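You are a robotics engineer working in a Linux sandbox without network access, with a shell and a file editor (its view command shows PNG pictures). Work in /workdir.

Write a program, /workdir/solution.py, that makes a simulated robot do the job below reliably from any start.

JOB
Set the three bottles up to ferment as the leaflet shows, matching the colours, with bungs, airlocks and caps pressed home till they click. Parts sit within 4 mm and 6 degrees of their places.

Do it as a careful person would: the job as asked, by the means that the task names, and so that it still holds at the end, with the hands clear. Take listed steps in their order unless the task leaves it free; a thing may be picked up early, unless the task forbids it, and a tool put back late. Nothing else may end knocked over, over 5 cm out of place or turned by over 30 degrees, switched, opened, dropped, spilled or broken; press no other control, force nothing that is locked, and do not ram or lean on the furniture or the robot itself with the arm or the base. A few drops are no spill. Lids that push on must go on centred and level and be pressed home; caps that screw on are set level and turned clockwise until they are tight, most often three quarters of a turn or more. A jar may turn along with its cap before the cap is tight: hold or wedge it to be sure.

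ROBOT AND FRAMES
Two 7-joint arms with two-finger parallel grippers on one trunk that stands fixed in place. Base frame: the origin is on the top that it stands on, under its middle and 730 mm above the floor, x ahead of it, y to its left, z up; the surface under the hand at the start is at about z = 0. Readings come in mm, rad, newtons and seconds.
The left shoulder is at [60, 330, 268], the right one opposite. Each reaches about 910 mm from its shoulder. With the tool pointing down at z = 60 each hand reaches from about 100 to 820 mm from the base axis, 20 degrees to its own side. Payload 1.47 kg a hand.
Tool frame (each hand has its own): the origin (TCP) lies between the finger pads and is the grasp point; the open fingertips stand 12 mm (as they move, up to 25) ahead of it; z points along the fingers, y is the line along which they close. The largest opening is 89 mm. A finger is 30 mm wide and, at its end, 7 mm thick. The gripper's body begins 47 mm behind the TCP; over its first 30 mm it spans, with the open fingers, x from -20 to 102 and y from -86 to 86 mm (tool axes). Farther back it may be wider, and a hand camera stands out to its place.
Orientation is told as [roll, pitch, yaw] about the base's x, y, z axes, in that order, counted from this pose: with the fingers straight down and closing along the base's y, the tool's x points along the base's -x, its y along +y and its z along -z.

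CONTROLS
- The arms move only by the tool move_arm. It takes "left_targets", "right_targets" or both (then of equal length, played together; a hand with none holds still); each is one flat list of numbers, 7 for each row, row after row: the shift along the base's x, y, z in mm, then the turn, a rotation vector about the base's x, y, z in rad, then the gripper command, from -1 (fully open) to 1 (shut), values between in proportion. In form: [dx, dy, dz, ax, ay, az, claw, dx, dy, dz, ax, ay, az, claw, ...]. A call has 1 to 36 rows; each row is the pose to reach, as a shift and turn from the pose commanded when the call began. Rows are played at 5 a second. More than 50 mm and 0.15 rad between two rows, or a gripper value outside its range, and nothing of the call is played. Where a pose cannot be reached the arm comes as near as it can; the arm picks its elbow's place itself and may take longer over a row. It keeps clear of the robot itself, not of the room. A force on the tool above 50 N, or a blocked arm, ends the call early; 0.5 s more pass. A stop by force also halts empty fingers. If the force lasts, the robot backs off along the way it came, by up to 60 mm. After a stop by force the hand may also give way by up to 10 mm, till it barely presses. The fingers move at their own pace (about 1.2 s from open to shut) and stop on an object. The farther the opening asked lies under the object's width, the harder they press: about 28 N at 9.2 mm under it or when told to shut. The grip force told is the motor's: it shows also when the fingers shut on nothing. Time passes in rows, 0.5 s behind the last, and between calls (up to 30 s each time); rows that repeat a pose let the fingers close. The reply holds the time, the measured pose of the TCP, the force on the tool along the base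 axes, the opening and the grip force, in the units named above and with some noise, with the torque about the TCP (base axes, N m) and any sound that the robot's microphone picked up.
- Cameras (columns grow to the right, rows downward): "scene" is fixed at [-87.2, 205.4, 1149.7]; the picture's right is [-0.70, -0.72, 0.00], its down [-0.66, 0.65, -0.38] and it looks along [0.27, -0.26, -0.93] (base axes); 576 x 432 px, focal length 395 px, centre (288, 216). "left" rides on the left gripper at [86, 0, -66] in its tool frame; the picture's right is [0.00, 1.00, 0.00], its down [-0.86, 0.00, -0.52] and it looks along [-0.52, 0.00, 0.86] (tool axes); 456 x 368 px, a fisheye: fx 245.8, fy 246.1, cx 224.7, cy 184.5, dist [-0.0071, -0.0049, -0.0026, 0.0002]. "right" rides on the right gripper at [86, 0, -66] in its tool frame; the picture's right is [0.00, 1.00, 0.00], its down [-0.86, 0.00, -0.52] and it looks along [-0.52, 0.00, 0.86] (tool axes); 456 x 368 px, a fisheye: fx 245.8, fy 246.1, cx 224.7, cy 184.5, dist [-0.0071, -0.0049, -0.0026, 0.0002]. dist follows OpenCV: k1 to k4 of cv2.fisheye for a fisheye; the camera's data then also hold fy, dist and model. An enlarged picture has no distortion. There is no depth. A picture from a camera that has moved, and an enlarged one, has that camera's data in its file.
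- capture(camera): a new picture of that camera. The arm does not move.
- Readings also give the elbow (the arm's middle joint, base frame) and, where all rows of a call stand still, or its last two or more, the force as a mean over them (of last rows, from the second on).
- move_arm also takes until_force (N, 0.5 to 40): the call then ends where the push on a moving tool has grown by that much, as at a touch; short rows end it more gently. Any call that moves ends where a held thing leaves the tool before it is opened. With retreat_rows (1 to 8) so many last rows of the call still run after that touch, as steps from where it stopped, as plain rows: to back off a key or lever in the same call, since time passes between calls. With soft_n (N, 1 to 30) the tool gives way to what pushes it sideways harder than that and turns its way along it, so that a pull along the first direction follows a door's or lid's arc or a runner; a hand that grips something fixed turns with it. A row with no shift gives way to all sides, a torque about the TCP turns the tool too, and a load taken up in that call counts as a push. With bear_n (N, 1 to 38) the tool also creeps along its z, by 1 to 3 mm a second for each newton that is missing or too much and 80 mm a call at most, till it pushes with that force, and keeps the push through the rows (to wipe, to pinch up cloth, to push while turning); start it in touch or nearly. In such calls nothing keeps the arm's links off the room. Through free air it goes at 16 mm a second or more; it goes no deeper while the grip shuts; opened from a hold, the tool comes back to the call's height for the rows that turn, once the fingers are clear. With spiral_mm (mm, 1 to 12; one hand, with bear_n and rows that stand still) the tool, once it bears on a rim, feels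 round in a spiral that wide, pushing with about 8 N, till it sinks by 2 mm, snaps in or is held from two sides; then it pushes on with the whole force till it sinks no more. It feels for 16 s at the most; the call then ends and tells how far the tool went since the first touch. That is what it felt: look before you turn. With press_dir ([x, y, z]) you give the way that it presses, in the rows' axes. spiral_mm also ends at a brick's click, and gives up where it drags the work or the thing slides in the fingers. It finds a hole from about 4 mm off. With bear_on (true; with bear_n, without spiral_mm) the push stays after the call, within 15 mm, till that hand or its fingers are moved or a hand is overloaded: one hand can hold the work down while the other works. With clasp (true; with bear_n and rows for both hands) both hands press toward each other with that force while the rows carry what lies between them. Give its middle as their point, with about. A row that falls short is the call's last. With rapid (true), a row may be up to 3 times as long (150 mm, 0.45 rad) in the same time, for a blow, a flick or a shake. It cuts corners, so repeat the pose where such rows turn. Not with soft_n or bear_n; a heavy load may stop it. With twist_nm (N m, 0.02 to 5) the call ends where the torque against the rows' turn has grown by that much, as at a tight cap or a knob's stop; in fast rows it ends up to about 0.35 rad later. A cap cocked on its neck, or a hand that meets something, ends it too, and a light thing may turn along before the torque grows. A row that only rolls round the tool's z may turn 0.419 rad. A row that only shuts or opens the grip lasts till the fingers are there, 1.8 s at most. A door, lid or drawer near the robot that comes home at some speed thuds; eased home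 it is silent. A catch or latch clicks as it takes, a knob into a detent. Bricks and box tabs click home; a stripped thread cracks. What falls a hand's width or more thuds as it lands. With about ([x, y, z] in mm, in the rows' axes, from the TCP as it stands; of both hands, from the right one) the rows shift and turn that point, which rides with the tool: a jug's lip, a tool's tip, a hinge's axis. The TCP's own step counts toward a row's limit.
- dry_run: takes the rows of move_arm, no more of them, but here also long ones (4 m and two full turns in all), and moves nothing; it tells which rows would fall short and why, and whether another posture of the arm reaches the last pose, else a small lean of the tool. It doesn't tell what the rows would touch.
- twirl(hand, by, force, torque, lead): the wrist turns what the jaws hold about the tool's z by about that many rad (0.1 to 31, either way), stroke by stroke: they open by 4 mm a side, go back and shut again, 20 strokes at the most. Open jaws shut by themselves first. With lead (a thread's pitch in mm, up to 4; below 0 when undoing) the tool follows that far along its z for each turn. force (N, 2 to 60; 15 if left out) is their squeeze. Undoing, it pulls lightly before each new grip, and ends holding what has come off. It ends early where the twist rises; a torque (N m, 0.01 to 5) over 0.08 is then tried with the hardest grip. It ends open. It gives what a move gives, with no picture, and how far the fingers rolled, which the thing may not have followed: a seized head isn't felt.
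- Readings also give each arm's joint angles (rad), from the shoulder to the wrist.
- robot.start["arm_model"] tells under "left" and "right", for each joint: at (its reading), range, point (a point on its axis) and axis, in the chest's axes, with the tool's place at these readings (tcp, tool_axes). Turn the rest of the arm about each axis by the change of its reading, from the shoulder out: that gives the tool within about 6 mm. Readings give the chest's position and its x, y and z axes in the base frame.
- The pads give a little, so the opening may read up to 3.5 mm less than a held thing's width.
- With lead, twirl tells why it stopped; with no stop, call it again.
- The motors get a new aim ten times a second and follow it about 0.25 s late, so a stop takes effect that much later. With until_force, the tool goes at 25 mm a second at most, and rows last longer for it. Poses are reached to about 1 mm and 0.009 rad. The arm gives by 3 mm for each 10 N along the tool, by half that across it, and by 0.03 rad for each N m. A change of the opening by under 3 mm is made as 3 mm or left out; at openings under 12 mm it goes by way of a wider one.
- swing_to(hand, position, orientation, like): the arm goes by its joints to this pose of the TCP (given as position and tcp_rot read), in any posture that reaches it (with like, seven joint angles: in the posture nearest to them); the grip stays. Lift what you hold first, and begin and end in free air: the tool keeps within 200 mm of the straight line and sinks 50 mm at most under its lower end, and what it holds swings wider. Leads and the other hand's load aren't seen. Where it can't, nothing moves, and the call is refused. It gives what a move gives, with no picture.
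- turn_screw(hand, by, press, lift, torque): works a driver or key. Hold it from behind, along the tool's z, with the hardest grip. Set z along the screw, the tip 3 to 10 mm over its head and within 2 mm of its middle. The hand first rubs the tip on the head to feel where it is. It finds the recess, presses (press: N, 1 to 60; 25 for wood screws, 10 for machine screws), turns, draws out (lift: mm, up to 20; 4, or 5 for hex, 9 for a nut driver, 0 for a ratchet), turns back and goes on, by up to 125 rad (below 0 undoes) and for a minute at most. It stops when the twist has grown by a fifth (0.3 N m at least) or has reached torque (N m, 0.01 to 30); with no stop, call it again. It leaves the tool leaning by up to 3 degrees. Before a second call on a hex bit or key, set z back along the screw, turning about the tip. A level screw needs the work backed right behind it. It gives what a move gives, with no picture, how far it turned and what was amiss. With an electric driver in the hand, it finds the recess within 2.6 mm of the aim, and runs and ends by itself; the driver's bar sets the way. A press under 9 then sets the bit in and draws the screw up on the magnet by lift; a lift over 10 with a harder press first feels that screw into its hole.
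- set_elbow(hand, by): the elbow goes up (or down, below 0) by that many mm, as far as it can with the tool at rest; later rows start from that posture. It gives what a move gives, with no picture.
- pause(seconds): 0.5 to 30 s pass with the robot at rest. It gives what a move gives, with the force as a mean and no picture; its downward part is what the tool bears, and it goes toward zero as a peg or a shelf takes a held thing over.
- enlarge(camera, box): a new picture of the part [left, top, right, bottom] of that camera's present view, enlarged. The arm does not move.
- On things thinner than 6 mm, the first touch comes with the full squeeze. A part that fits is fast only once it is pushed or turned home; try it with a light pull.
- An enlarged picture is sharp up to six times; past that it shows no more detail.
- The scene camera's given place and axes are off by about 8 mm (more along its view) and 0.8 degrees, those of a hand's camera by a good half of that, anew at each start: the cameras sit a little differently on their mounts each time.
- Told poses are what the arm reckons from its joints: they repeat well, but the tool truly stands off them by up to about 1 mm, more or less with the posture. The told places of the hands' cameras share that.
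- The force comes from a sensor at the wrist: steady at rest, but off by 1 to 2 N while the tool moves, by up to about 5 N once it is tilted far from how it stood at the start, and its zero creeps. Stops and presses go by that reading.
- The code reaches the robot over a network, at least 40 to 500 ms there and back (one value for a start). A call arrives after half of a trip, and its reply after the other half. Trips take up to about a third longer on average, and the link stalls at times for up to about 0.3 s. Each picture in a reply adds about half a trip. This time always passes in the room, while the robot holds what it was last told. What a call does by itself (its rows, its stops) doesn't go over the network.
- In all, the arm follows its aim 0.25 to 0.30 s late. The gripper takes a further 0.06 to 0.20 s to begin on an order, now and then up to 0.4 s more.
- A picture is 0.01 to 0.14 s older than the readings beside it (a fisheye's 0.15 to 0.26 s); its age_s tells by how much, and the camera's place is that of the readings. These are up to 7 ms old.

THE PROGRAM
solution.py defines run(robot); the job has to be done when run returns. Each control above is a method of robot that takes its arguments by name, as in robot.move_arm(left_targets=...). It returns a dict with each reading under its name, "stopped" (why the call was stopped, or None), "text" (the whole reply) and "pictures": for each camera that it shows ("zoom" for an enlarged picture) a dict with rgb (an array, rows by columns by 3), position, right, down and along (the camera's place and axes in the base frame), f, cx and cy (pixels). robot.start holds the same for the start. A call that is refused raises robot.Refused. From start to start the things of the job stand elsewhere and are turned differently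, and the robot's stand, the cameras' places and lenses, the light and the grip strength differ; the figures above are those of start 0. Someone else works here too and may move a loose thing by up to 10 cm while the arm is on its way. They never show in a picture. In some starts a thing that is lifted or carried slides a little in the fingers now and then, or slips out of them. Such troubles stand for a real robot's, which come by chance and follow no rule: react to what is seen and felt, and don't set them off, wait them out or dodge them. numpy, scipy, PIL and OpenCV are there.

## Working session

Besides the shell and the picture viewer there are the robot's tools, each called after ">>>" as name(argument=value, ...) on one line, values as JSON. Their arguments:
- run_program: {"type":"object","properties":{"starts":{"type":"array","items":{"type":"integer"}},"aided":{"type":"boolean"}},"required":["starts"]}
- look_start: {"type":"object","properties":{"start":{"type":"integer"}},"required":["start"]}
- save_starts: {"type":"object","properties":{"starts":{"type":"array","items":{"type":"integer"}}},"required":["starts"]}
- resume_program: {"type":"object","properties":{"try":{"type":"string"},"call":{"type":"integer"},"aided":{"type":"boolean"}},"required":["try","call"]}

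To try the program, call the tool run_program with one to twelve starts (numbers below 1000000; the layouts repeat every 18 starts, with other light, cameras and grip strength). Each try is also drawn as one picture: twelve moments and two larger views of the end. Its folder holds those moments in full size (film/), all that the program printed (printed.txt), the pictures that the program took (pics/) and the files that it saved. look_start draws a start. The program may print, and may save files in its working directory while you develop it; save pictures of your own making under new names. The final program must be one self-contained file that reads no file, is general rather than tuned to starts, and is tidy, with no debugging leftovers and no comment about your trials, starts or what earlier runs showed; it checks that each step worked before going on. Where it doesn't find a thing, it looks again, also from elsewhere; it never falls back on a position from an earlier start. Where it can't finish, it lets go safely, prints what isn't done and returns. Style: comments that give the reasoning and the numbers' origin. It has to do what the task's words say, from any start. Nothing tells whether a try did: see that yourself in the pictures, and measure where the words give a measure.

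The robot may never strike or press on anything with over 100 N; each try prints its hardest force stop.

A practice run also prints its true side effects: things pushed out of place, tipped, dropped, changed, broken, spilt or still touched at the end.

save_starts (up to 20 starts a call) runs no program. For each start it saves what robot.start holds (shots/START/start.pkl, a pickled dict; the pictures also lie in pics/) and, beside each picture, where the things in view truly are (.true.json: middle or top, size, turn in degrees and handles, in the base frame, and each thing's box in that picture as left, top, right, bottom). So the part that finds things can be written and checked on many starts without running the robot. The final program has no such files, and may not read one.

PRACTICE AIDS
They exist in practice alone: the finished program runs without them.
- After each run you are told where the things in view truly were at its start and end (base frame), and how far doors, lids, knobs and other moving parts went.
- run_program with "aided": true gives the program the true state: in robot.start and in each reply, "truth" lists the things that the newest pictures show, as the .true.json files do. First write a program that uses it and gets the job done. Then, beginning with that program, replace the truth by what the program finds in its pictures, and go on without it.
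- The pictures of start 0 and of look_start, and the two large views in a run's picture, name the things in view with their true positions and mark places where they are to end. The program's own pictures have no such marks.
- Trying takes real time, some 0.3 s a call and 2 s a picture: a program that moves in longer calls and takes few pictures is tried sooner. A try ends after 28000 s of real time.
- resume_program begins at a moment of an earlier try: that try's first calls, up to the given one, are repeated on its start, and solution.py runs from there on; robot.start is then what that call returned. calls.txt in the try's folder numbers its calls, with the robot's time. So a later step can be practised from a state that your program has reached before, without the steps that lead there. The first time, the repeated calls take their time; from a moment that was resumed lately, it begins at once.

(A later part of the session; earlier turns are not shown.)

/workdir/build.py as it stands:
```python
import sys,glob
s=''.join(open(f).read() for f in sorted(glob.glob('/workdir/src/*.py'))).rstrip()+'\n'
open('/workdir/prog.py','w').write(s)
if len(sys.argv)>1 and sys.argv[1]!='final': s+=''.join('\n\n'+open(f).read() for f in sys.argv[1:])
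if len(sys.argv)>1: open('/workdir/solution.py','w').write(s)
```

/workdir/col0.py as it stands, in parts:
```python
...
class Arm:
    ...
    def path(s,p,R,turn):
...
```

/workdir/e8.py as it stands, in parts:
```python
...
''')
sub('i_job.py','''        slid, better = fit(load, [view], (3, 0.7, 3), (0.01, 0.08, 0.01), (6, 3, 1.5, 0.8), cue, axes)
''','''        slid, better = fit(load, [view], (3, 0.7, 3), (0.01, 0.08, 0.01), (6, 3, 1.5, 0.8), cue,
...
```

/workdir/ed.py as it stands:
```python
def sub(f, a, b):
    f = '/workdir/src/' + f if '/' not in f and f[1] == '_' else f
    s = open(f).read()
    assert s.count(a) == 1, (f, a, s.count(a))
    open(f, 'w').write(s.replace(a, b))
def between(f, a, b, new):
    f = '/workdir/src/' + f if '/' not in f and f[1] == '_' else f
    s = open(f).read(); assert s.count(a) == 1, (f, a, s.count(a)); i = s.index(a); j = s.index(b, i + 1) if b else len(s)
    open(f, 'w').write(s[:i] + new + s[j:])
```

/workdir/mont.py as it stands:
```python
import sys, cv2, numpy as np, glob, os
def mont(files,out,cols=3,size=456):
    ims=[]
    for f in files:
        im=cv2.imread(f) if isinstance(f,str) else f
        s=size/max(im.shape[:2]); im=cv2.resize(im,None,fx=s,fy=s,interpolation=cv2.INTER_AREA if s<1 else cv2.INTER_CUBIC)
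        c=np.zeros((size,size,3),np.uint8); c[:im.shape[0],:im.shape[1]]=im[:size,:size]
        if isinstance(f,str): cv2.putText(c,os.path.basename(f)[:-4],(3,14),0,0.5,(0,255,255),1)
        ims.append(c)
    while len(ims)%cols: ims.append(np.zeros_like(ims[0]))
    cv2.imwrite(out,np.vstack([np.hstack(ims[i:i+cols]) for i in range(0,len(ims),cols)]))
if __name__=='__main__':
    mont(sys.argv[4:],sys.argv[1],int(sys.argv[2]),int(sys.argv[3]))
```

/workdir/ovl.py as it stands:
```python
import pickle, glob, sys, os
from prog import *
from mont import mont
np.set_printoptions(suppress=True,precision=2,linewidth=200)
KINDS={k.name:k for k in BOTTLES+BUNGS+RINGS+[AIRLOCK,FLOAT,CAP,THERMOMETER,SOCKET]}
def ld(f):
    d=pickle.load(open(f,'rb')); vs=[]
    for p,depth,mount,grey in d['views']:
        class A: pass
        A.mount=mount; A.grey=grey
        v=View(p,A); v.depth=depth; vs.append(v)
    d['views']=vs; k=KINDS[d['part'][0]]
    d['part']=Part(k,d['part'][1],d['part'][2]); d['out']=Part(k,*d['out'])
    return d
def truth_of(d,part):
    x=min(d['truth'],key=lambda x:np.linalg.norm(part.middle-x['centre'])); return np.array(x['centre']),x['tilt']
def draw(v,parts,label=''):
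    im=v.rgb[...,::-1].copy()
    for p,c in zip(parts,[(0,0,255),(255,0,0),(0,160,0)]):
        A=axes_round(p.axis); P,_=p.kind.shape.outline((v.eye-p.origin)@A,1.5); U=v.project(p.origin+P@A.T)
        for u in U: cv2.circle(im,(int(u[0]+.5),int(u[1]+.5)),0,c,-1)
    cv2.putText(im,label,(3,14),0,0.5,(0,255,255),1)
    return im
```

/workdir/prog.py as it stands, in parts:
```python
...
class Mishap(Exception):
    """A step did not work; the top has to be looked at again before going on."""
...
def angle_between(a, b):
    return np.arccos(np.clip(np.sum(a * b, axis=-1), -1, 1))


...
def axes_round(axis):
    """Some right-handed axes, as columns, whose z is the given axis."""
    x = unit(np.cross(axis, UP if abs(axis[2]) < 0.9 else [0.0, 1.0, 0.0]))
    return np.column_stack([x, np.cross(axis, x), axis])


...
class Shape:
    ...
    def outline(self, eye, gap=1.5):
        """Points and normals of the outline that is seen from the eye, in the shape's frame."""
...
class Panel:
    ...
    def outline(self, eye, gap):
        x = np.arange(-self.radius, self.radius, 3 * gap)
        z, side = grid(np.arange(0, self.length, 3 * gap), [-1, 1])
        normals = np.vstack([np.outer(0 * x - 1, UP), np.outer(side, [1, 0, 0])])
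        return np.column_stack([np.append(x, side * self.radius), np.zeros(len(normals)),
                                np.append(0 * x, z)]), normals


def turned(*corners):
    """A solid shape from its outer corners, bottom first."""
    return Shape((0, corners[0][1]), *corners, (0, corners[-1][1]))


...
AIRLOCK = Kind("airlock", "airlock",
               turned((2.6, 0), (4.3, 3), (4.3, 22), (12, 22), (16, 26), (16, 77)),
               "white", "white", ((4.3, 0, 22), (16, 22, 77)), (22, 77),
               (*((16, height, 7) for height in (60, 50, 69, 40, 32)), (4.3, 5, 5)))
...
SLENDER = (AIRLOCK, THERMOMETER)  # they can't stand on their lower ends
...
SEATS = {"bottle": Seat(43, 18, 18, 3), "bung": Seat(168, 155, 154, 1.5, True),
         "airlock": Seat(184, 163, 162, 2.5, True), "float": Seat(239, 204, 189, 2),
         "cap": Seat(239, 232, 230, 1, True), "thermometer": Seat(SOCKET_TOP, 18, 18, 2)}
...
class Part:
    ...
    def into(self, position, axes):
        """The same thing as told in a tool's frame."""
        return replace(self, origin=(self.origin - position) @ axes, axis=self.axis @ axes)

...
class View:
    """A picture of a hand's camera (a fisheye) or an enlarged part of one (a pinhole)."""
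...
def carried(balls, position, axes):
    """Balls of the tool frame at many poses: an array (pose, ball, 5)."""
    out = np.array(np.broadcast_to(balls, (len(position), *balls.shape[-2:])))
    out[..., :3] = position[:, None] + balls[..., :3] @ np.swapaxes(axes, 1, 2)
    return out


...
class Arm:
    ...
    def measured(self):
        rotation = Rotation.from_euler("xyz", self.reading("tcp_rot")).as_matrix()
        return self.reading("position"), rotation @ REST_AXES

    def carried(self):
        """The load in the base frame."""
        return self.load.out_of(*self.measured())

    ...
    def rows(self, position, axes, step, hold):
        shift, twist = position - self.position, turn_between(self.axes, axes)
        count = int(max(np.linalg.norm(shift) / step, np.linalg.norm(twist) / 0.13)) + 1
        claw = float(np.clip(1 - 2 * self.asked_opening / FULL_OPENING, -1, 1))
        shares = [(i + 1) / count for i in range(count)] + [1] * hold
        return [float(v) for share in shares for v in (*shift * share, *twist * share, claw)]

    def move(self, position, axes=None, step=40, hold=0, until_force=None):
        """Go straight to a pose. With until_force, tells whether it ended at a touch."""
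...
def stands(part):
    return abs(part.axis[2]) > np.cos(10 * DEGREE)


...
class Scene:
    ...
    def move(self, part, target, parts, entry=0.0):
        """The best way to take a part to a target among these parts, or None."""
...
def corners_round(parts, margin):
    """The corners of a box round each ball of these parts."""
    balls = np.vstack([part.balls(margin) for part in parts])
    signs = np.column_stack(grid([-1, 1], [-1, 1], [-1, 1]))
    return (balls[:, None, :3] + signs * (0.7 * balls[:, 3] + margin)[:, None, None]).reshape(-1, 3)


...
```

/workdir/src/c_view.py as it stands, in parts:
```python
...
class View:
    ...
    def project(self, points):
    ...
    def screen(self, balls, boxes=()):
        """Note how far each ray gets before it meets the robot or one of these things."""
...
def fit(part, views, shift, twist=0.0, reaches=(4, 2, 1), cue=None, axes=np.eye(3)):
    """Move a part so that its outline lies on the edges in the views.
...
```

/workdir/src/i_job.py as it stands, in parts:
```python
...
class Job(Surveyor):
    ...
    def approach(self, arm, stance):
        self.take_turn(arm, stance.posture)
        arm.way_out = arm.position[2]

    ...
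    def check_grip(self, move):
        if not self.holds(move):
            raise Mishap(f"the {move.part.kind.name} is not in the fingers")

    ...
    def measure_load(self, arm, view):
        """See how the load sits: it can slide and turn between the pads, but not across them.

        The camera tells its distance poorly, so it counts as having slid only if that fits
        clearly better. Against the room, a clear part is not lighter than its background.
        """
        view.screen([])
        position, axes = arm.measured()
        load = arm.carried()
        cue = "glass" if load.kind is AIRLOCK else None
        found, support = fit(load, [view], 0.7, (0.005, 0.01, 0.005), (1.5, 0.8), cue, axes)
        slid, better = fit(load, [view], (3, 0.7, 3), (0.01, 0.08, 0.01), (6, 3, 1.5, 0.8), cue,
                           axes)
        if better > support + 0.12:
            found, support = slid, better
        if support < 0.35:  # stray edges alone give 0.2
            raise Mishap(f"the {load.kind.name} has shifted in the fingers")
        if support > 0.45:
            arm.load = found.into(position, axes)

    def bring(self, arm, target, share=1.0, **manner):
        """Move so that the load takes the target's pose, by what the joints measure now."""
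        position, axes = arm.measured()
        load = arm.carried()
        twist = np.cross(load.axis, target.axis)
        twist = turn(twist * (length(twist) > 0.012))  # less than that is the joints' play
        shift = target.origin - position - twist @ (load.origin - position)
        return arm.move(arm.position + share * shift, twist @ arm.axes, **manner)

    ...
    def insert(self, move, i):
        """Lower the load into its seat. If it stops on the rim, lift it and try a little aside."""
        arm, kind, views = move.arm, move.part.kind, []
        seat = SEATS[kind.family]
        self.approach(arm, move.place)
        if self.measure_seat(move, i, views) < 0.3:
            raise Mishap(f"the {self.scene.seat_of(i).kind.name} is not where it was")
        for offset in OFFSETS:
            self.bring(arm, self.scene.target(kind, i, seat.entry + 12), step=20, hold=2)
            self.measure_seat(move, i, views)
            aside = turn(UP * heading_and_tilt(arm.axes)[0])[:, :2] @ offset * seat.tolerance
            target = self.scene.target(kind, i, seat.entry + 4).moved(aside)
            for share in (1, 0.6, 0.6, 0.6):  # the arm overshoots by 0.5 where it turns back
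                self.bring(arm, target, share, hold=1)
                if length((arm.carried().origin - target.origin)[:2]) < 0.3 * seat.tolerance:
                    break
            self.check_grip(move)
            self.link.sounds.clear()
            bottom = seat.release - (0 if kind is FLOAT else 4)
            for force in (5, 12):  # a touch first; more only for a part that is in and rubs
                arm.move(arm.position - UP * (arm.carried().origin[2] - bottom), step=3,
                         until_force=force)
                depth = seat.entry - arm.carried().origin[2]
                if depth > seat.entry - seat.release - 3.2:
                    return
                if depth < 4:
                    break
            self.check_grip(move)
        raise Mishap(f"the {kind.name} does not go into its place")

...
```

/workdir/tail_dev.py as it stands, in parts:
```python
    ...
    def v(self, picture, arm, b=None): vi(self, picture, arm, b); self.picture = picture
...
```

View /workdir/v.png

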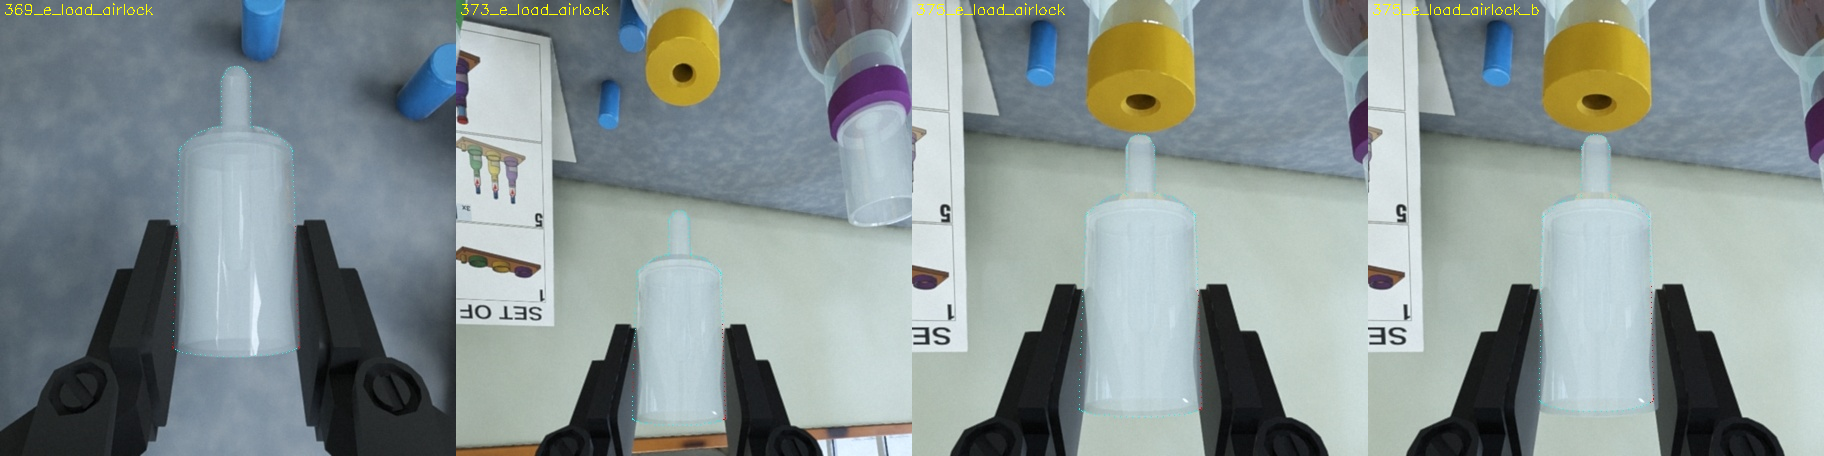

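```bash
cd /workdir; grep -h "STOP" runs/027_start344/log.txt | grep -v "as much as was asked" | cut -c1-260; cat > t31.py <<'E'
import re,glob,sys
for f in sorted(sum((glob.glob(f'runs/{g}/log.txt') for g in sys.argv[1:]),[])):
    L=[l for l in open(f)]
    for k,(a,b) in enumerate(zip(L,L[1:])):
        if 'FIT measure_load' in a and 'FIT measure_load' in b and ' cap ' not in a:
            p=r'\[(\d+)\].*load (.*) sup (\S+) d=\[(.*?)\] dang=(\S+) .*tilt=(\S+) \| vs .*\[(.*?)\] tilt (\d+)'
            A,B=re.match(p,a),re.match(p,b)
            if not A or not B: continue
            eA,eB=(sum(float(x)**2 for x in m[7].split())**.5 for m in (A,B))
            took=float(B[3])>float(A[3])+.12
            if eA<40 and (took or (eA>3.2 and eB<eA-1.5)): print(f[5:17],A[1],A[2],'TOOK' if took else 'kept',A[3],B[3],'d',B[4],'ang',B[5],f'err {eA:.1f}->{eB:.1f} tilt {A[6]}->{B[6]} true {B[8]}')
E
python3 t31.py '02[0-7]*' | cut -c1-170
```

```text
[682] R move [  0.   0. -38.] rot 0.0 uf=33 t=1022.0 at [ 392.3 -104.6  270.3] w=13.5 g=0.1 F=[1.5, 0.9, 3.2] STOP stopped in row 22 (right hand): the force on the tool passed its limit at 50 N (the readings are from after th HEARD snap
020_start200 269 plum bottle TOOK 0.67 0.96 d  0.  -0.9  0.4 ang 2.0 err 1.1->0.4 tilt 0.8->2.0 true 1
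020_start202 144 cider bottle TOOK 0.73 0.91 d -1.6 -0.3  0.2 ang 2.0 err 1.4->1.0 tilt 0.0->1.8 true 1
020_start205 647 airlock TOOK 0.87 1.00 d  0.2 -0.1  1.9 ang 0.1 err 0.3->1.5 tilt 91.7->91.5 true 90
020_start205 653 airlock TOOK 0.75 0.91 d  0.6 -0.4 -1.5 ang 1.5 err 3.7->2.5 tilt 89.9->88.4 true 84
020_start215 149 gooseberry bottle kept 0.81 0.92 d  0.3  0.1 -3.7 ang 0.6 err 6.2->2.8 tilt 0.4->0.7 true 0
020_start215 160 gooseberry bottle TOOK 0.82 0.95 d -0.  -0.5 -4.6 ang 0.9 err 5.9->1.5 tilt 0.6->1.1 true 1
020_start215 200 yellow bung TOOK 0.69 0.86 d  1.9  1.8 -1.5 ang 0.2 err 1.3->4.0 tilt 0.1->0.3 true 0
020_start215 202 yellow bung TOOK 0.79 0.94 d -1.3 -1.4  1.4 ang 0.0 err 3.9->1.9 tilt 0.3->0.3 true 0
020_start215 343 airlock TOOK 0.79 0.95 d  0.6 -0.6 -1.7 ang 2.0 err 1.9->0.9 tilt 90.1->88.1 true 88
020_start215 461 airlock kept 0.63 0.70 d -0.2 -1.1 -2.7 ang 1.2 err 35.9->33.6 tilt 89.9->88.6 true 42
020_start215 466 airlock kept 0.55 0.61 d  2.3  0.6 -0.  ang 1.7 err 34.6->32.6 tilt 0.2->1.8 true 48
020_start215 468 airlock kept 0.56 0.64 d  2.2  0.9 -2.7 ang 2.6 err 35.1->33.3 tilt 0.2->2.5 true 48
021_start300 311 yellow bung TOOK 0.60 0.77 d -0.3 -1.   1.  ang 0.6 err 0.6->0.8 tilt 90.0->90.6 true 90
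021_start303 351 thermometer TOOK 0.85 0.98 d -0.3  0.7 -2.2 ang 3.5 err 2.0->1.2 tilt 89.8->93.3 true 90
023_start300 617 yellow bung TOOK 0.20 0.80 d 0.2 1.2 1.4 ang 0.2 err 1.4->2.0 tilt 90.0->90.2 true 90
023_start300 695 airlock kept 0.19 0.26 d -0.3 -1.9 -1.6 ang 0.2 err 21.9->20.1 tilt 90.0->89.9 true 91
023_start300 910 float TOOK 0.74 0.88 d -0.7  0.2 -0.2 ang 1.9 err 1.2->1.3 tilt 0.4->2.2 true 0
024_start306 292 plum bottle TOOK 0.80 0.93 d  0.1 -0.9 -0.7 ang 0.4 err 1.6->1.6 tilt 0.2->0.5 true 0
024_start306 414 purple bung TOOK 0.68 0.82 d -0.1 -1.1 -1.6 ang 1.0 err 0.9->2.1 tilt 0.2->1.1 true 0
024_start306 607 float TOOK 0.71 0.98 d  0.2 -0.2 -2.  ang 2.5 err 2.9->1.4 tilt 0.0->2.5 true 0
024_start309 274 yellow bung TOOK 0.72 0.88 d  1.3 -0.1 -1.8 ang 1.0 err 0.5->2.4 tilt 0.1->0.9 true 0
024_start309 347 green bung TOOK 0.41 0.74 d -0.3 -1.5  0.4 ang 1.9 err 0.3->1.7 tilt 71.6->73.5 true 74
024_start312 165 gooseberry bottle TOOK 0.42 0.77 d -2.5 -0.3 -0.5 ang 3.0 err 3.3->1.3 tilt 0.6->3.5 true 3
025_start313 126 airlock TOOK 0.52 0.65 d -0.1  1.2 -2.8 ang 3.8 err 0.6->2.6 tilt 90.0->93.8 true 89
025_start313 190 cider bottle TOOK 0.36 0.79 d  4.2  0.  -1.7 ang 3.2 err 4.1->1.0 tilt 0.4->2.9 true 3
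025_start313 243 green bung TOOK 0.59 0.78 d  0.1 -0.3 -1.5 ang 0.9 err 1.1->2.0 tilt 0.1->1.0 true 0
025_start313 269 purple bung TOOK 0.65 0.82 d -0.  -1.6 -1.7 ang 0.8 err 0.5->2.3 tilt 0.1->0.9 true 0
025_start313 432 float TOOK 0.38 0.93 d -1.2  0.9  1.9 ang 0.6 err 3.9->2.4 tilt 0.4->0.9 true 1
025_start313 452 float TOOK 0.46 0.90 d -0.2  0.3  2.1 ang 0.6 err 2.9->0.8 tilt 0.2->0.8 true 1
025_start319 190 purple bung TOOK 0.64 0.78 d  1.7  0.6 -1.1 ang 0.4 err 1.6->3.1 tilt 0.1->0.4 true 0
025_start319 354 airlock TOOK 0.35 0.53 d 5.7 1.  0.  ang 3.0 err 0.6->5.8 tilt 0.4->3.4 true 1
025_start320 256 purple bung TOOK 0.69 0.88 d -1.4  2.3 -1.4 ang 0.2 err 1.5->3.5 tilt 0.2->0.3 true 0
025_start320 261 purple bung TOOK 0.70 0.89 d  1.8 -0.2  1.7 ang 0.3 err 2.9->0.9 tilt 0.3->0.2 true 0
025_start320 285 yellow bung TOOK 0.71 0.89 d -1.4  1.2 -1.2 ang 1.3 err 0.6->2.1 tilt 0.2->1.4 true 0
025_start320 619 airlock TOOK 0.56 0.69 d  0.1  0.4 -2.7 ang 1.1 err 0.5->2.8 tilt 90.1->91.2 true 91
025_start320 624 airlock kept 0.63 0.66 d -2.  -0.4 -0.6 ang 1.1 err 3.2->1.2 tilt 0.0->1.1 true 1
025_start320 673 float TOOK 0.58 0.74 d  0.  -0.3 -0.6 ang 1.8 err 1.0->0.5 tilt 0.1->1.8 true 0
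026_start327 192 green bung TOOK 0.42 0.71 d -0.2 -0.1 -2.4 ang 0.2 err 2.7->1.1 tilt 0.2->0.1 true 0
026_start327 310 airlock TOOK 0.44 0.58 d -2.1  0.3 -0.1 ang 1.3 err 2.9->1.5 tilt 0.1->1.4 true 1
026_start329 246 purple bung TOOK 0.75 0.98 d 2.  0.  1.6 ang 0.8 err 3.4->1.3 tilt 0.4->0.4 true 0
026_start330 165 gooseberry bottle TOOK 0.53 0.94 d -1.6 -0.2 -0.1 ang 2.3 err 2.1->1.0 tilt 0.6->2.5 true 2
026_start330 275 airlock TOOK 0.47 0.62 d -1.4  3.7 -1.1 ang 1.6 err 1.3->3.2 tilt 0.2->1.4 true 1
026_start330 277 airlock kept 0.71 0.75 d  1.  -1.1  2.1 ang 3.6 err 3.3->1.0 tilt 0.3->3.8 true 2
026_start330 281 airlock kept 0.71 0.73 d  1.7 -1.8  2.  ang 2.0 err 3.3->0.6 tilt 0.3->2.2 true 2
026_start330 285 airlock kept 0.69 0.72 d  1.9 -1.6  1.7 ang 2.3 err 3.6->1.5 tilt 0.3->2.6 true 2
026_start330 353 airlock TOOK 0.75 0.90 d 0.8 0.1 1.4 ang 0.7 err 1.1->2.3 tilt 89.9->90.2 true 90
026_start333 213 yellow bung TOOK 0.71 0.87 d -0.7 -1.6 -1.2 ang 1.6 err 1.4->1.3 tilt 0.2->1.6 true 0
027_start334 144 gooseberry bottle TOOK 0.41 0.94 d -3.1 -1.  -0.6 ang 3.6 err 4.6->1.8 tilt 0.7->4.1 true 3
027_start334 186 green bung TOOK 0.70 0.86 d -1.4 -0.7 -1.  ang 1.3 err 0.9->2.3 tilt 0.1->1.3 true 0
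027_start334 217 purple bung TOOK 0.67 0.83 d -2.2 -0.5 -1.8 ang 0.1 err 0.9->3.4 tilt 0.1->0.1 true 0
027_start334 223 purple bung TOOK 0.61 0.98 d 2.1 1.5 2.1 ang 0.4 err 2.7->1.2 tilt 0.1->0.4 true 0
027_start334 452 float TOOK 0.42 0.97 d -0.9 -0.6  2.4 ang 0.5 err 3.3->1.8 tilt 0.4->0.2 true 1
027_start344 218 purple bung TOOK 0.76 0.89 d -1.6 -0.4 -0.8 ang 0.2 err 1.2->2.9 tilt 0.2->0.1 true 0
027_start344 220 purple bung TOOK 0.67 0.91 d  2.2 -0.3  1.5 ang 0.1 err 2.5->0.4 tilt 0.1->0.2 true 0
027_start344 244 yellow bung TOOK 0.47 0.82 d -1.  -0.2 -2.7 ang 0.3 err 2.0->2.1 tilt 0.1->0.3 true 0
027_start344 246 yellow bung TOOK 0.82 0.97 d  1.8 -0.3  1.1 ang 0.0 err 2.1->0.9 tilt 0.3->0.3 true 0
027_start344 375 airlock TOOK 0.69 0.87 d  4.3  1.2 -1.3 ang 5.1 err 1.3->4.3 tilt 0.3->5.2 true 1
027_start346 594 thermometer TOOK 0.83 0.98 d -0.3 -0.1  1.7 ang 0.7 err 1.2->1.6 tilt 0.2->0.9 true 0
```

```bash
cd /workdir; cat > t32.py <<'E'
from ovl import *
def kind(r): return replace(AIRLOCK,shape=turned((2.6,0),(4.3,3),(4.3,22),(12,22),(r,26),(r,77)))
K=[kind(r) for r in (15.5,15,14.6)]
n=0;rows=[]
for f in sorted(sum((glob.glob(f'runs/{r}/ov/*e_load_airlock.pkl') for r in sys.argv[1:]),[])):
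    d=ld(f)
    if not d['truth']: continue
    p=d['part']; c,t=truth_of(d,p)
    if np.linalg.norm(p.middle-c)>10: continue
    ax=d['a'][4]
    a,sa=fit(p,d['views'],.7,(.005,.01,.005),(1.5,.8),'glass',ax); b,sb=fit(p,d['views'],(3,.7,3),(.01,.08,.01),(6,3,1.5,.8),'glass',ax)
    al=[fit(replace(p,kind=k),d['views'],.7,(.005,.01,.005),(1.5,.8),'glass',ax) for k in K]
    e=lambda q:np.linalg.norm(q.middle-c)
    rows.append((stands(p),e(p),e(a),e(b),*[e(x[0]) for x in al],sa,sb,*[x[1] for x in al]))
    if sb>sa+.1 or sa<.45: print(f[5:17],os.path.basename(f)[:3],'up' if stands(p) else 'ly',f'prior {e(p):.1f} rigid {sa:.2f}/{e(a):.1f} slid {sb:.2f}/{e(b):.1f} inner',*[f'{s:.2f}/{e(q):.1f}' for q,s in al])
R=np.array(rows)
for u in (0,1): print(u,(R[:,0]==u).sum(),R[R[:,0]==u].mean(0))
E
OMP_NUM_THREADS=1 python3 t32.py '02[0-7]*' | cut -c1-170
```

```text
020_start205 424 up prior 0.7 rigid 0.71/0.8 slid 0.84/1.7 inner 0.64/0.7 0.64/0.8 0.66/0.9
020_start205 647 ly prior 0.4 rigid 0.87/0.3 slid 1.00/1.6 inner 0.74/0.2 0.74/0.4 0.70/0.3
020_start205 653 ly prior 4.0 rigid 0.74/3.8 slid 0.90/2.5 inner 0.81/3.7 0.74/4.0 0.68/4.0
020_start215 343 ly prior 2.4 rigid 0.78/1.9 slid 0.95/0.8 inner 0.85/2.3 0.74/2.8 0.66/2.8
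025_start313 126 ly prior 0.4 rigid 0.52/0.6 slid 0.65/2.7 inner 0.59/0.6 0.60/0.6 0.55/0.6
025_start319 354 up prior 1.3 rigid 0.35/0.6 slid 0.53/5.9 inner 0.45/0.9 0.50/1.0 0.47/1.0
025_start320 462 up prior 1.0 rigid 0.43/1.0 slid 0.54/1.7 inner 0.54/1.0 0.55/1.1 0.46/1.0
025_start320 619 ly prior 0.9 rigid 0.56/0.5 slid 0.69/2.8 inner 0.55/0.8 0.55/0.8 0.50/0.8
026_start327 310 up prior 3.1 rigid 0.44/2.9 slid 0.58/1.4 inner 0.49/3.0 0.49/3.0 0.46/3.0
026_start330 275 up prior 2.1 rigid 0.47/1.3 slid 0.62/3.1 inner 0.60/1.4 0.51/1.5 0.38/1.5
026_start330 353 ly prior 1.2 rigid 0.75/1.2 slid 0.90/2.3 inner 0.71/1.2 0.74/1.6 0.62/1.3
027_start339 324 up prior 0.9 rigid 0.64/1.1 slid 0.75/2.3 inner 0.66/1.3 0.67/1.4 0.68/1.4
027_start344 324 ly prior 0.5 rigid 0.70/0.9 slid 0.80/2.8 inner 0.78/1.2 0.75/1.2 0.71/1.1
027_start344 375 up prior 1.2 rigid 0.69/1.4 slid 0.87/4.3 inner 0.72/1.3 0.72/1.6 0.66/1.6
0 133 [0.   1.02 1.11 1.43 1.23 1.28 1.26 0.86 0.87 0.78 0.68 0.62]
1 158 [1.   1.37 1.38 1.62 1.47 1.55 1.58 0.78 0.79 0.74 0.69 0.64]
```

```bash
cd /workdir; cat > t33.py <<'E'
from ovl import *
ims=[]
for f in sys.argv[1:]:
    d=ld(f); p=d['part']; ax=d['a'][4]; v=d['views'][0]
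    a,sa=fit(p,[v],.7,(.005,.01,.005),(1.5,.8),'glass',ax); b,sb=fit(p,[v],(3,.7,3),(.01,.08,.01),(6,3,1.5,.8),'glass',ax)
    U=v.project(corners_round([p],3)); lo=np.maximum(U.min(0).astype(int),0); hi=np.minimum(U.max(0).astype(int),455); S=3
    im=v.rgb[lo[1]:hi[1],lo[0]:hi[0],::-1].astype(float); m=np.median(im,(0,1)); im=np.clip((im-m)*3+128,0,255).astype(np.uint8); im=cv2.resize(im,None,fx=S,fy=S,interpolation=cv2.INTER_CUBIC)
    raw=im.copy()
    for q,c in ((a,(0,0,255)),(b,(255,0,0))):
        A=axes_round(q.axis); P,_=q.kind.shape.outline((v.eye-q.origin)@A,2.5)
        for u in (v.project(q.origin+P@A.T)-lo+.5)*S: cv2.circle(im,(int(u[0]),int(u[1])),1,c,-1)
    ims+=[raw,im]
h=max(i.shape[0] for i in ims); cv2.imwrite('v.png',np.hstack([np.pad(i,((0,h-i.shape[0]),(0,4),(0,0))) for i in ims]))
E
OMP_NUM_THREADS=1 python3 t33.py runs/027_start344/ov/375_e_load_airlock.pkl runs/025_start319/ov/354_e_load_airlock.pkl
```

```text
(no output)
```

View /workdir/v.png

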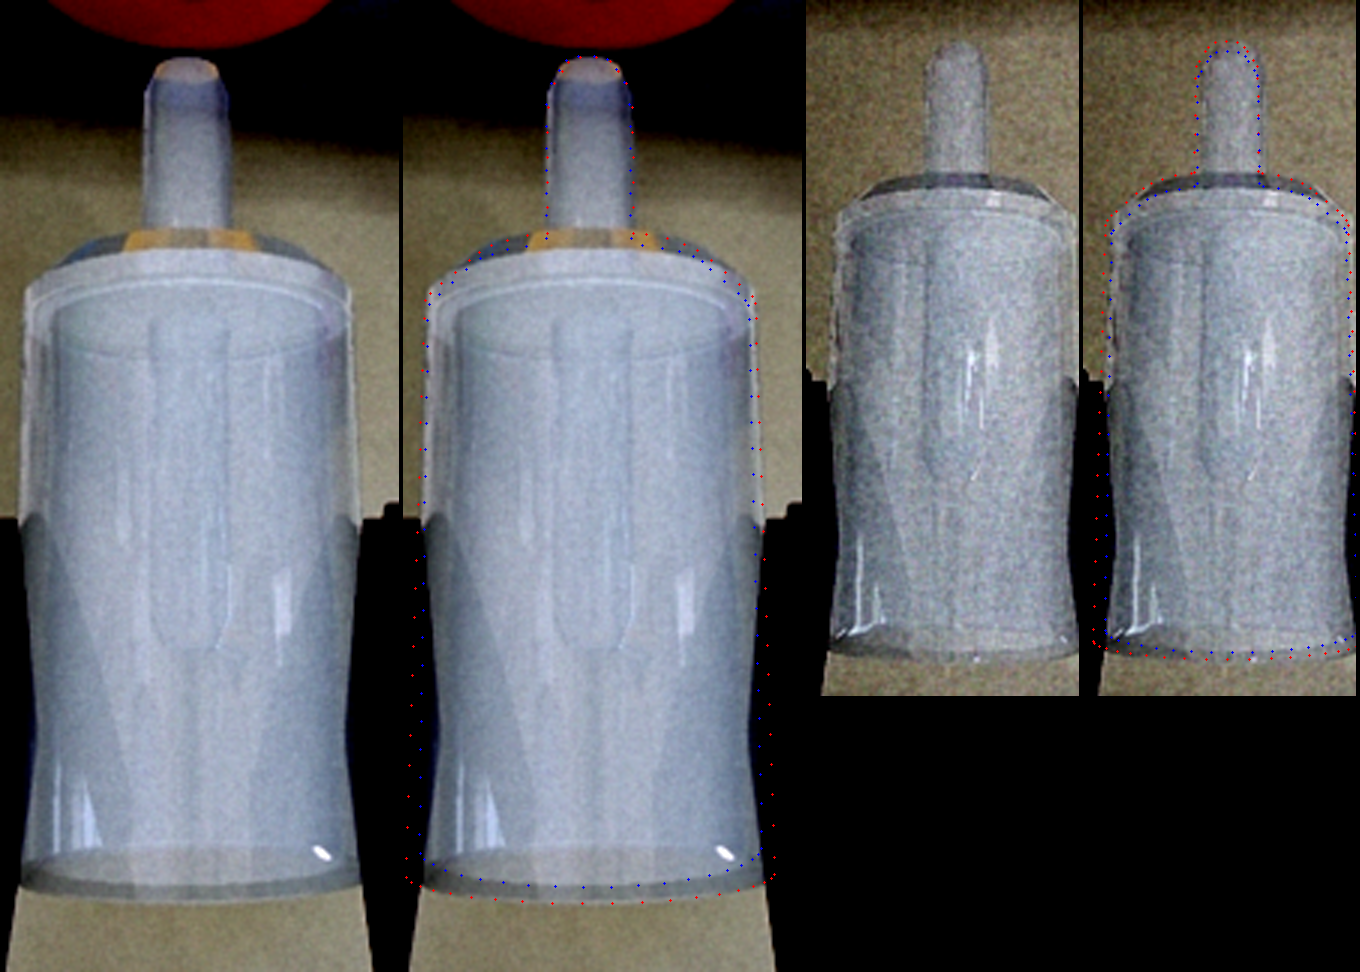

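```bash
cd /workdir; cat > t34.py <<'E'
from ovl import *
import prog
B=[0]
_shows=View.shows
View.shows=lambda s,P,U,beyond=0:_shows(s,P,U,B[0])
rows=[]
for f in sorted(sum((glob.glob(f'runs/{r}/ov/*e_load_airlock.pkl') for r in sys.argv[1:]),[])):
    d=ld(f)
    if not d['truth']: continue
    p=d['part']; c,t=truth_of(d,p)
    if np.linalg.norm(p.middle-c)>10: continue
    ax=d['a'][4]; e=lambda q:np.linalg.norm(q.middle-c); r=[stands(p)]; txt=''
    for B[0] in (0,80):
        a,sa=fit(p,d['views'],.7,(.005,.01,.005),(1.5,.8),'glass',ax); b,sb=fit(p,d['views'],(3,.7,3),(.01,.08,.01),(6,3,1.5,.8),'glass',ax)
        r+=[e(a),e(b),e(b if sb>sa+.12 else a),sa,sb]; txt+=f' | rigid {sa:.2f}/{e(a):.1f} slid {sb:.2f}/{e(b):.1f}/{np.degrees(angle_between(b.axis,p.axis)):.1f}'
    rows.append(r)
    if r[5]>r[4]+.1 or r[10]>r[9]+.1 or r[9]<.45: print(f[5:17],os.path.basename(f)[:3],'up' if stands(p) else 'ly',txt)
R=np.array(rows)
for u in (0,1): print(u,(R[:,0]==u).sum(),R[R[:,0]==u].mean(0))
E
OMP_NUM_THREADS=1 python3 t34.py '02[0-7]*' | cut -c1-170
```

```text
020_start200 118 ly  | rigid 0.50/0.4 slid 0.51/0.6/0.2 | rigid 0.36/0.6 slid 0.38/1.9/0.1
020_start200 121 ly  | rigid 0.47/0.9 slid 0.49/1.1/0.0 | rigid 0.37/0.9 slid 0.38/1.0/0.0
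020_start205 424 up  | rigid 0.71/0.8 slid 0.84/1.7/3.3 | rigid 0.76/0.8 slid 0.84/1.6/3.1
020_start205 647 ly  | rigid 0.87/0.3 slid 1.00/1.6/0.1 | rigid 0.87/0.3 slid 1.00/1.6/0.1
020_start205 653 ly  | rigid 0.74/3.8 slid 0.90/2.5/1.5 | rigid 0.74/3.8 slid 0.90/2.5/1.5
020_start215 343 ly  | rigid 0.78/1.9 slid 0.95/0.8/2.0 | rigid 0.72/2.1 slid 0.96/0.9/2.0
023_start300 817 ly  | rigid 0.56/2.0 slid 0.57/2.1/0.5 | rigid 0.43/2.0 slid 0.45/2.1/0.5
025_start313 126 ly  | rigid 0.52/0.6 slid 0.65/2.7/3.8 | rigid 0.50/0.7 slid 0.56/1.8/1.0
025_start319 354 up  | rigid 0.35/0.6 slid 0.53/5.9/3.0 | rigid 0.38/0.6 slid 0.45/5.0/0.5
025_start320 462 up  | rigid 0.43/1.0 slid 0.54/1.7/3.2 | rigid 0.43/1.0 slid 0.49/1.8/2.9
025_start320 619 ly  | rigid 0.56/0.5 slid 0.69/2.8/1.1 | rigid 0.59/0.6 slid 0.68/2.8/1.0
026_start327 310 up  | rigid 0.44/2.9 slid 0.58/1.4/1.3 | rigid 0.49/2.9 slid 0.58/1.5/1.3
026_start330 275 up  | rigid 0.47/1.3 slid 0.62/3.1/1.6 | rigid 0.46/1.3 slid 0.63/2.9/1.9
026_start330 353 ly  | rigid 0.75/1.2 slid 0.90/2.3/0.7 | rigid 0.82/1.6 slid 0.91/2.3/0.6
027_start339 324 up  | rigid 0.64/1.1 slid 0.75/2.3/0.6 | rigid 0.62/1.1 slid 0.75/2.3/1.0
027_start344 324 ly  | rigid 0.70/0.9 slid 0.80/2.8/4.2 | rigid 0.74/0.9 slid 0.79/2.6/3.7
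027_start344 375 up  | rigid 0.69/1.4 slid 0.87/4.3/5.1 | rigid 0.73/1.3 slid 0.80/3.4/3.2
027_start346 280 ly  | rigid 0.91/1.6 slid 0.97/2.7/3.3 | rigid 0.83/1.8 slid 0.97/1.6/1.2
0 133 [0.   1.11 1.43 1.14 0.86 0.87 1.12 1.46 1.11 0.85 0.87]
1 158 [1.   1.38 1.62 1.44 0.78 0.79 1.38 1.62 1.4  0.79 0.8 ]
```

```bash
cd /workdir; cat > e9.py <<'E'
from ed import *
between('i_job.py','        The camera tells its distance poorly, so it counts','    def bring(','''        The camera tells its distance poorly, so it counts as having slid only if that fits
        clearly better. Against the room, a clear part is not lighter than its background,
        and it shows inner edges, which a wrong pose can fit better by a fifth.
        """
        view.screen([])
        position, axes = arm.measured()
        load = arm.carried()
        cue, lead = ("glass", 0.22) if load.kind is AIRLOCK else (None, 0.12)
        found, support = fit(load, [view], 0.7, (0.005, 0.01, 0.005), (1.5, 0.8), cue, axes)
        slid, better = fit(load, [view], (3, 0.7, 3), (0.01, 0.08, 0.01), (6, 3, 1.5, 0.8), cue,
                           axes)
        if support < 0.35 and better < 0.45:  # stray edges alone give 0.2 to 0.3
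            raise Mishap(f"the {load.kind.name} has shifted in the fingers")
        if better > support + lead:
            arm.load = slid.into(position, axes)
        elif support > 0.45:
            arm.load = found.into(position, axes)

''')
sub('i_job.py','''                if depth > seat.entry - seat.release - 3.2:
                    return
                if depth < 4:
                    break
            self.check_grip(move)
''','''                if depth > way - 3.2:
                    return
                if depth < 4:
                    break
            self.check_grip(move)
            if kind in SLENDER and depth > 0.45 * way:  # it is held askew; let go, it slides in
                return
''')
sub('i_job.py','''        seat = SEATS[kind.family]
        self.approach(arm, move.place)
''','''        seat = SEATS[kind.family]
        way = seat.entry - seat.release
        self.approach(arm, move.place)
''')
E
python3 e9.py; python3 build.py tail_dev.py; python3 -c "import solution"; awk '/next_move/{c++} c==8 || c==9' runs/027_start346/log.txt | grep -v "FIT fetch\|FIT review\| move \[0. 0. 0" | cut -c1-170 | sed -n '1,14p'; grep -n "next_move" runs/027_start346/log.txt | sed -n 7,12p | cut -c1-200; grep -B12 "fetch .*False" runs/027_start346/log.txt | cut -c1-170 | tail -6
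```

```text
[299] == next_move 19s left airlock [ 146.5 -238.2   15.8] -> 2 [ 288.6 -107.1  201.5] cost 14.4 head/tilt [array([ 50., -30.]), array([-120.,   60.])] contact 50 hc 0.5
[301] R swing to [ 420.8 -242.1  393.6] t=457.4 at [ 420.3 -242.6  393.3] w=14.0 g=0.1 F=[0.5, -0.1, -0.6]  
[302] R swing to [ 264.8 -473.2  480. ] t=459.3 at [ 264.4 -473.1  480.1] w=14.0 g=0.1 F=[0.1, -0.4, -0.2]  
[302] WINDING 7s 4
[303] L swing to [499.5 344.5 331.2] t=466.7 at [499.1 343.2 330.3] w=40.9 g=0.0 F=[0.6, -0.2, 0.1]  
[304] L swing to [347.5 -33.  212.2] t=469.3 at [348.2 -32.1 212.3] w=40.9 g=0.1 F=[0.2, 0.3, 0.0]  
[305] L swing to [ 309.2 -257.4  183.8] t=470.7 at [ 309.4 -257.2  183.8] w=40.9 g=0.1 F=[0.3, 0.0, -0.4]  
[306] L swing to [ 159.5 -222.7  126.6] t=472.8 at [ 159.9 -223.3  127.1] w=40.9 g=0.1 F=[0.4, -0.1, 0.1]  
[309] L move [  2.7   1.3 -56.5] rot 0.4 uf=None t=475.4 at [ 162.6 -221.7   69.9] w=40.9 g=0.0 F=[0.3, -0.1, -0.1]  
[311] L move [ 0.   0.  56.5] rot 0.0 uf=None t=477.3 at [ 163.  -221.4  126.9] w=40.9 g=0.1 F=[0.3, 0.0, -0.1]  
[311] == fetch 29s False
[311] == next_move 52s right airlock [ 149.3 -236.7   16.1] -> None [470.  30.  16.] cost 9.0 head/tilt [array([ 49., -30.]), array([ 92., -30.])] contact 50 hc 1.5
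[312] WINDING 10s 4
[313] L swing to [  83.7 -118.3  127.7] t=516.3 at [  84.  -118.3  127.7] w=40.9 g=0.0 F=[0.2, -0.2, 0.3]  
306:[269] == next_move 46s right airlock [393.4 -27.6  15.2] -> 0 [288.  104.1 201.5] cost 10.8 head/tilt [array([ 75., -30.]), array([105.,  60.])] contact 60 hc 0.0
352:[299] == next_move 19s left airlock [ 146.5 -238.2   15.8] -> 2 [ 288.6 -107.1  201.5] cost 14.4 head/tilt [array([ 50., -30.]), array([-120.,   60.])] contact 50 hc 0.5
375:[311] == next_move 52s right airlock [ 149.3 -236.7   16.1] -> None [470.  30.  16.] cost 9.0 head/tilt [array([ 49., -30.]), array([ 92., -30.])] contact 50 hc 1.5
415:[336] == next_move 10s left airlock [470.5  30.3  16.2] -> 1 [288.2  -1.4 201.5] cost 7.6 head/tilt [array([-88.,  45.]), array([ 15., -45.])] contact 60 hc 0.0
460:[365] == next_move 24s right airlock [ 426.5 -397.1   16.3] -> None [470.  30.  16.] cost 12.4 head/tilt [array([-179.,    0.]), array([-178.,    0.])] contact 38.5 hc 6.0
496:[389] == next_move 1s left airlock [471.   29.7  16.3] -> 2 [ 288.6 -107.1  201.5] cost 7.6 head/tilt [array([-88.,  45.]), array([ 15., -45.])] contact 60 hc 0.0
[310]   FIT fetch airlock sup 0.88 d=[0.  0.  0.1] dang=0.0 o=[ 124.6 -265.8   16.1] tilt=90.0 | vs airlock [ 0.6 -0.5  0.1] tilt 91
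[310]   FIT fetch airlock sup 0.88 d=[-0.1 -0.1  0.5] dang=1.6 o=[ 124.4 -265.8   17.7] tilt=91.6 | vs airlock [ 0.5 -0.6  0.6] tilt 91
[310]   FIT fetch airlock sup 0.92 d=[-0.3 -0.2  0.1] dang=0.1 o=[ 124.2 -265.9   16.1] tilt=90.0 | vs airlock [ 0.3 -0.7  0.1] tilt 91
[310]   FIT fetch airlock sup 0.93 d=[-0.3 -0.2  0.2] dang=1.3 o=[ 124.2 -265.9   17.1] tilt=91.3 | vs airlock [ 0.2 -0.7  0.3] tilt 91
[311] L move [ 0.   0.  56.5] rot 0.0 uf=None t=477.3 at [ 163.  -221.4  126.9] w=40.9 g=0.1 F=[0.3, 0.0, -0.1]  
[311] == fetch 29s False
```

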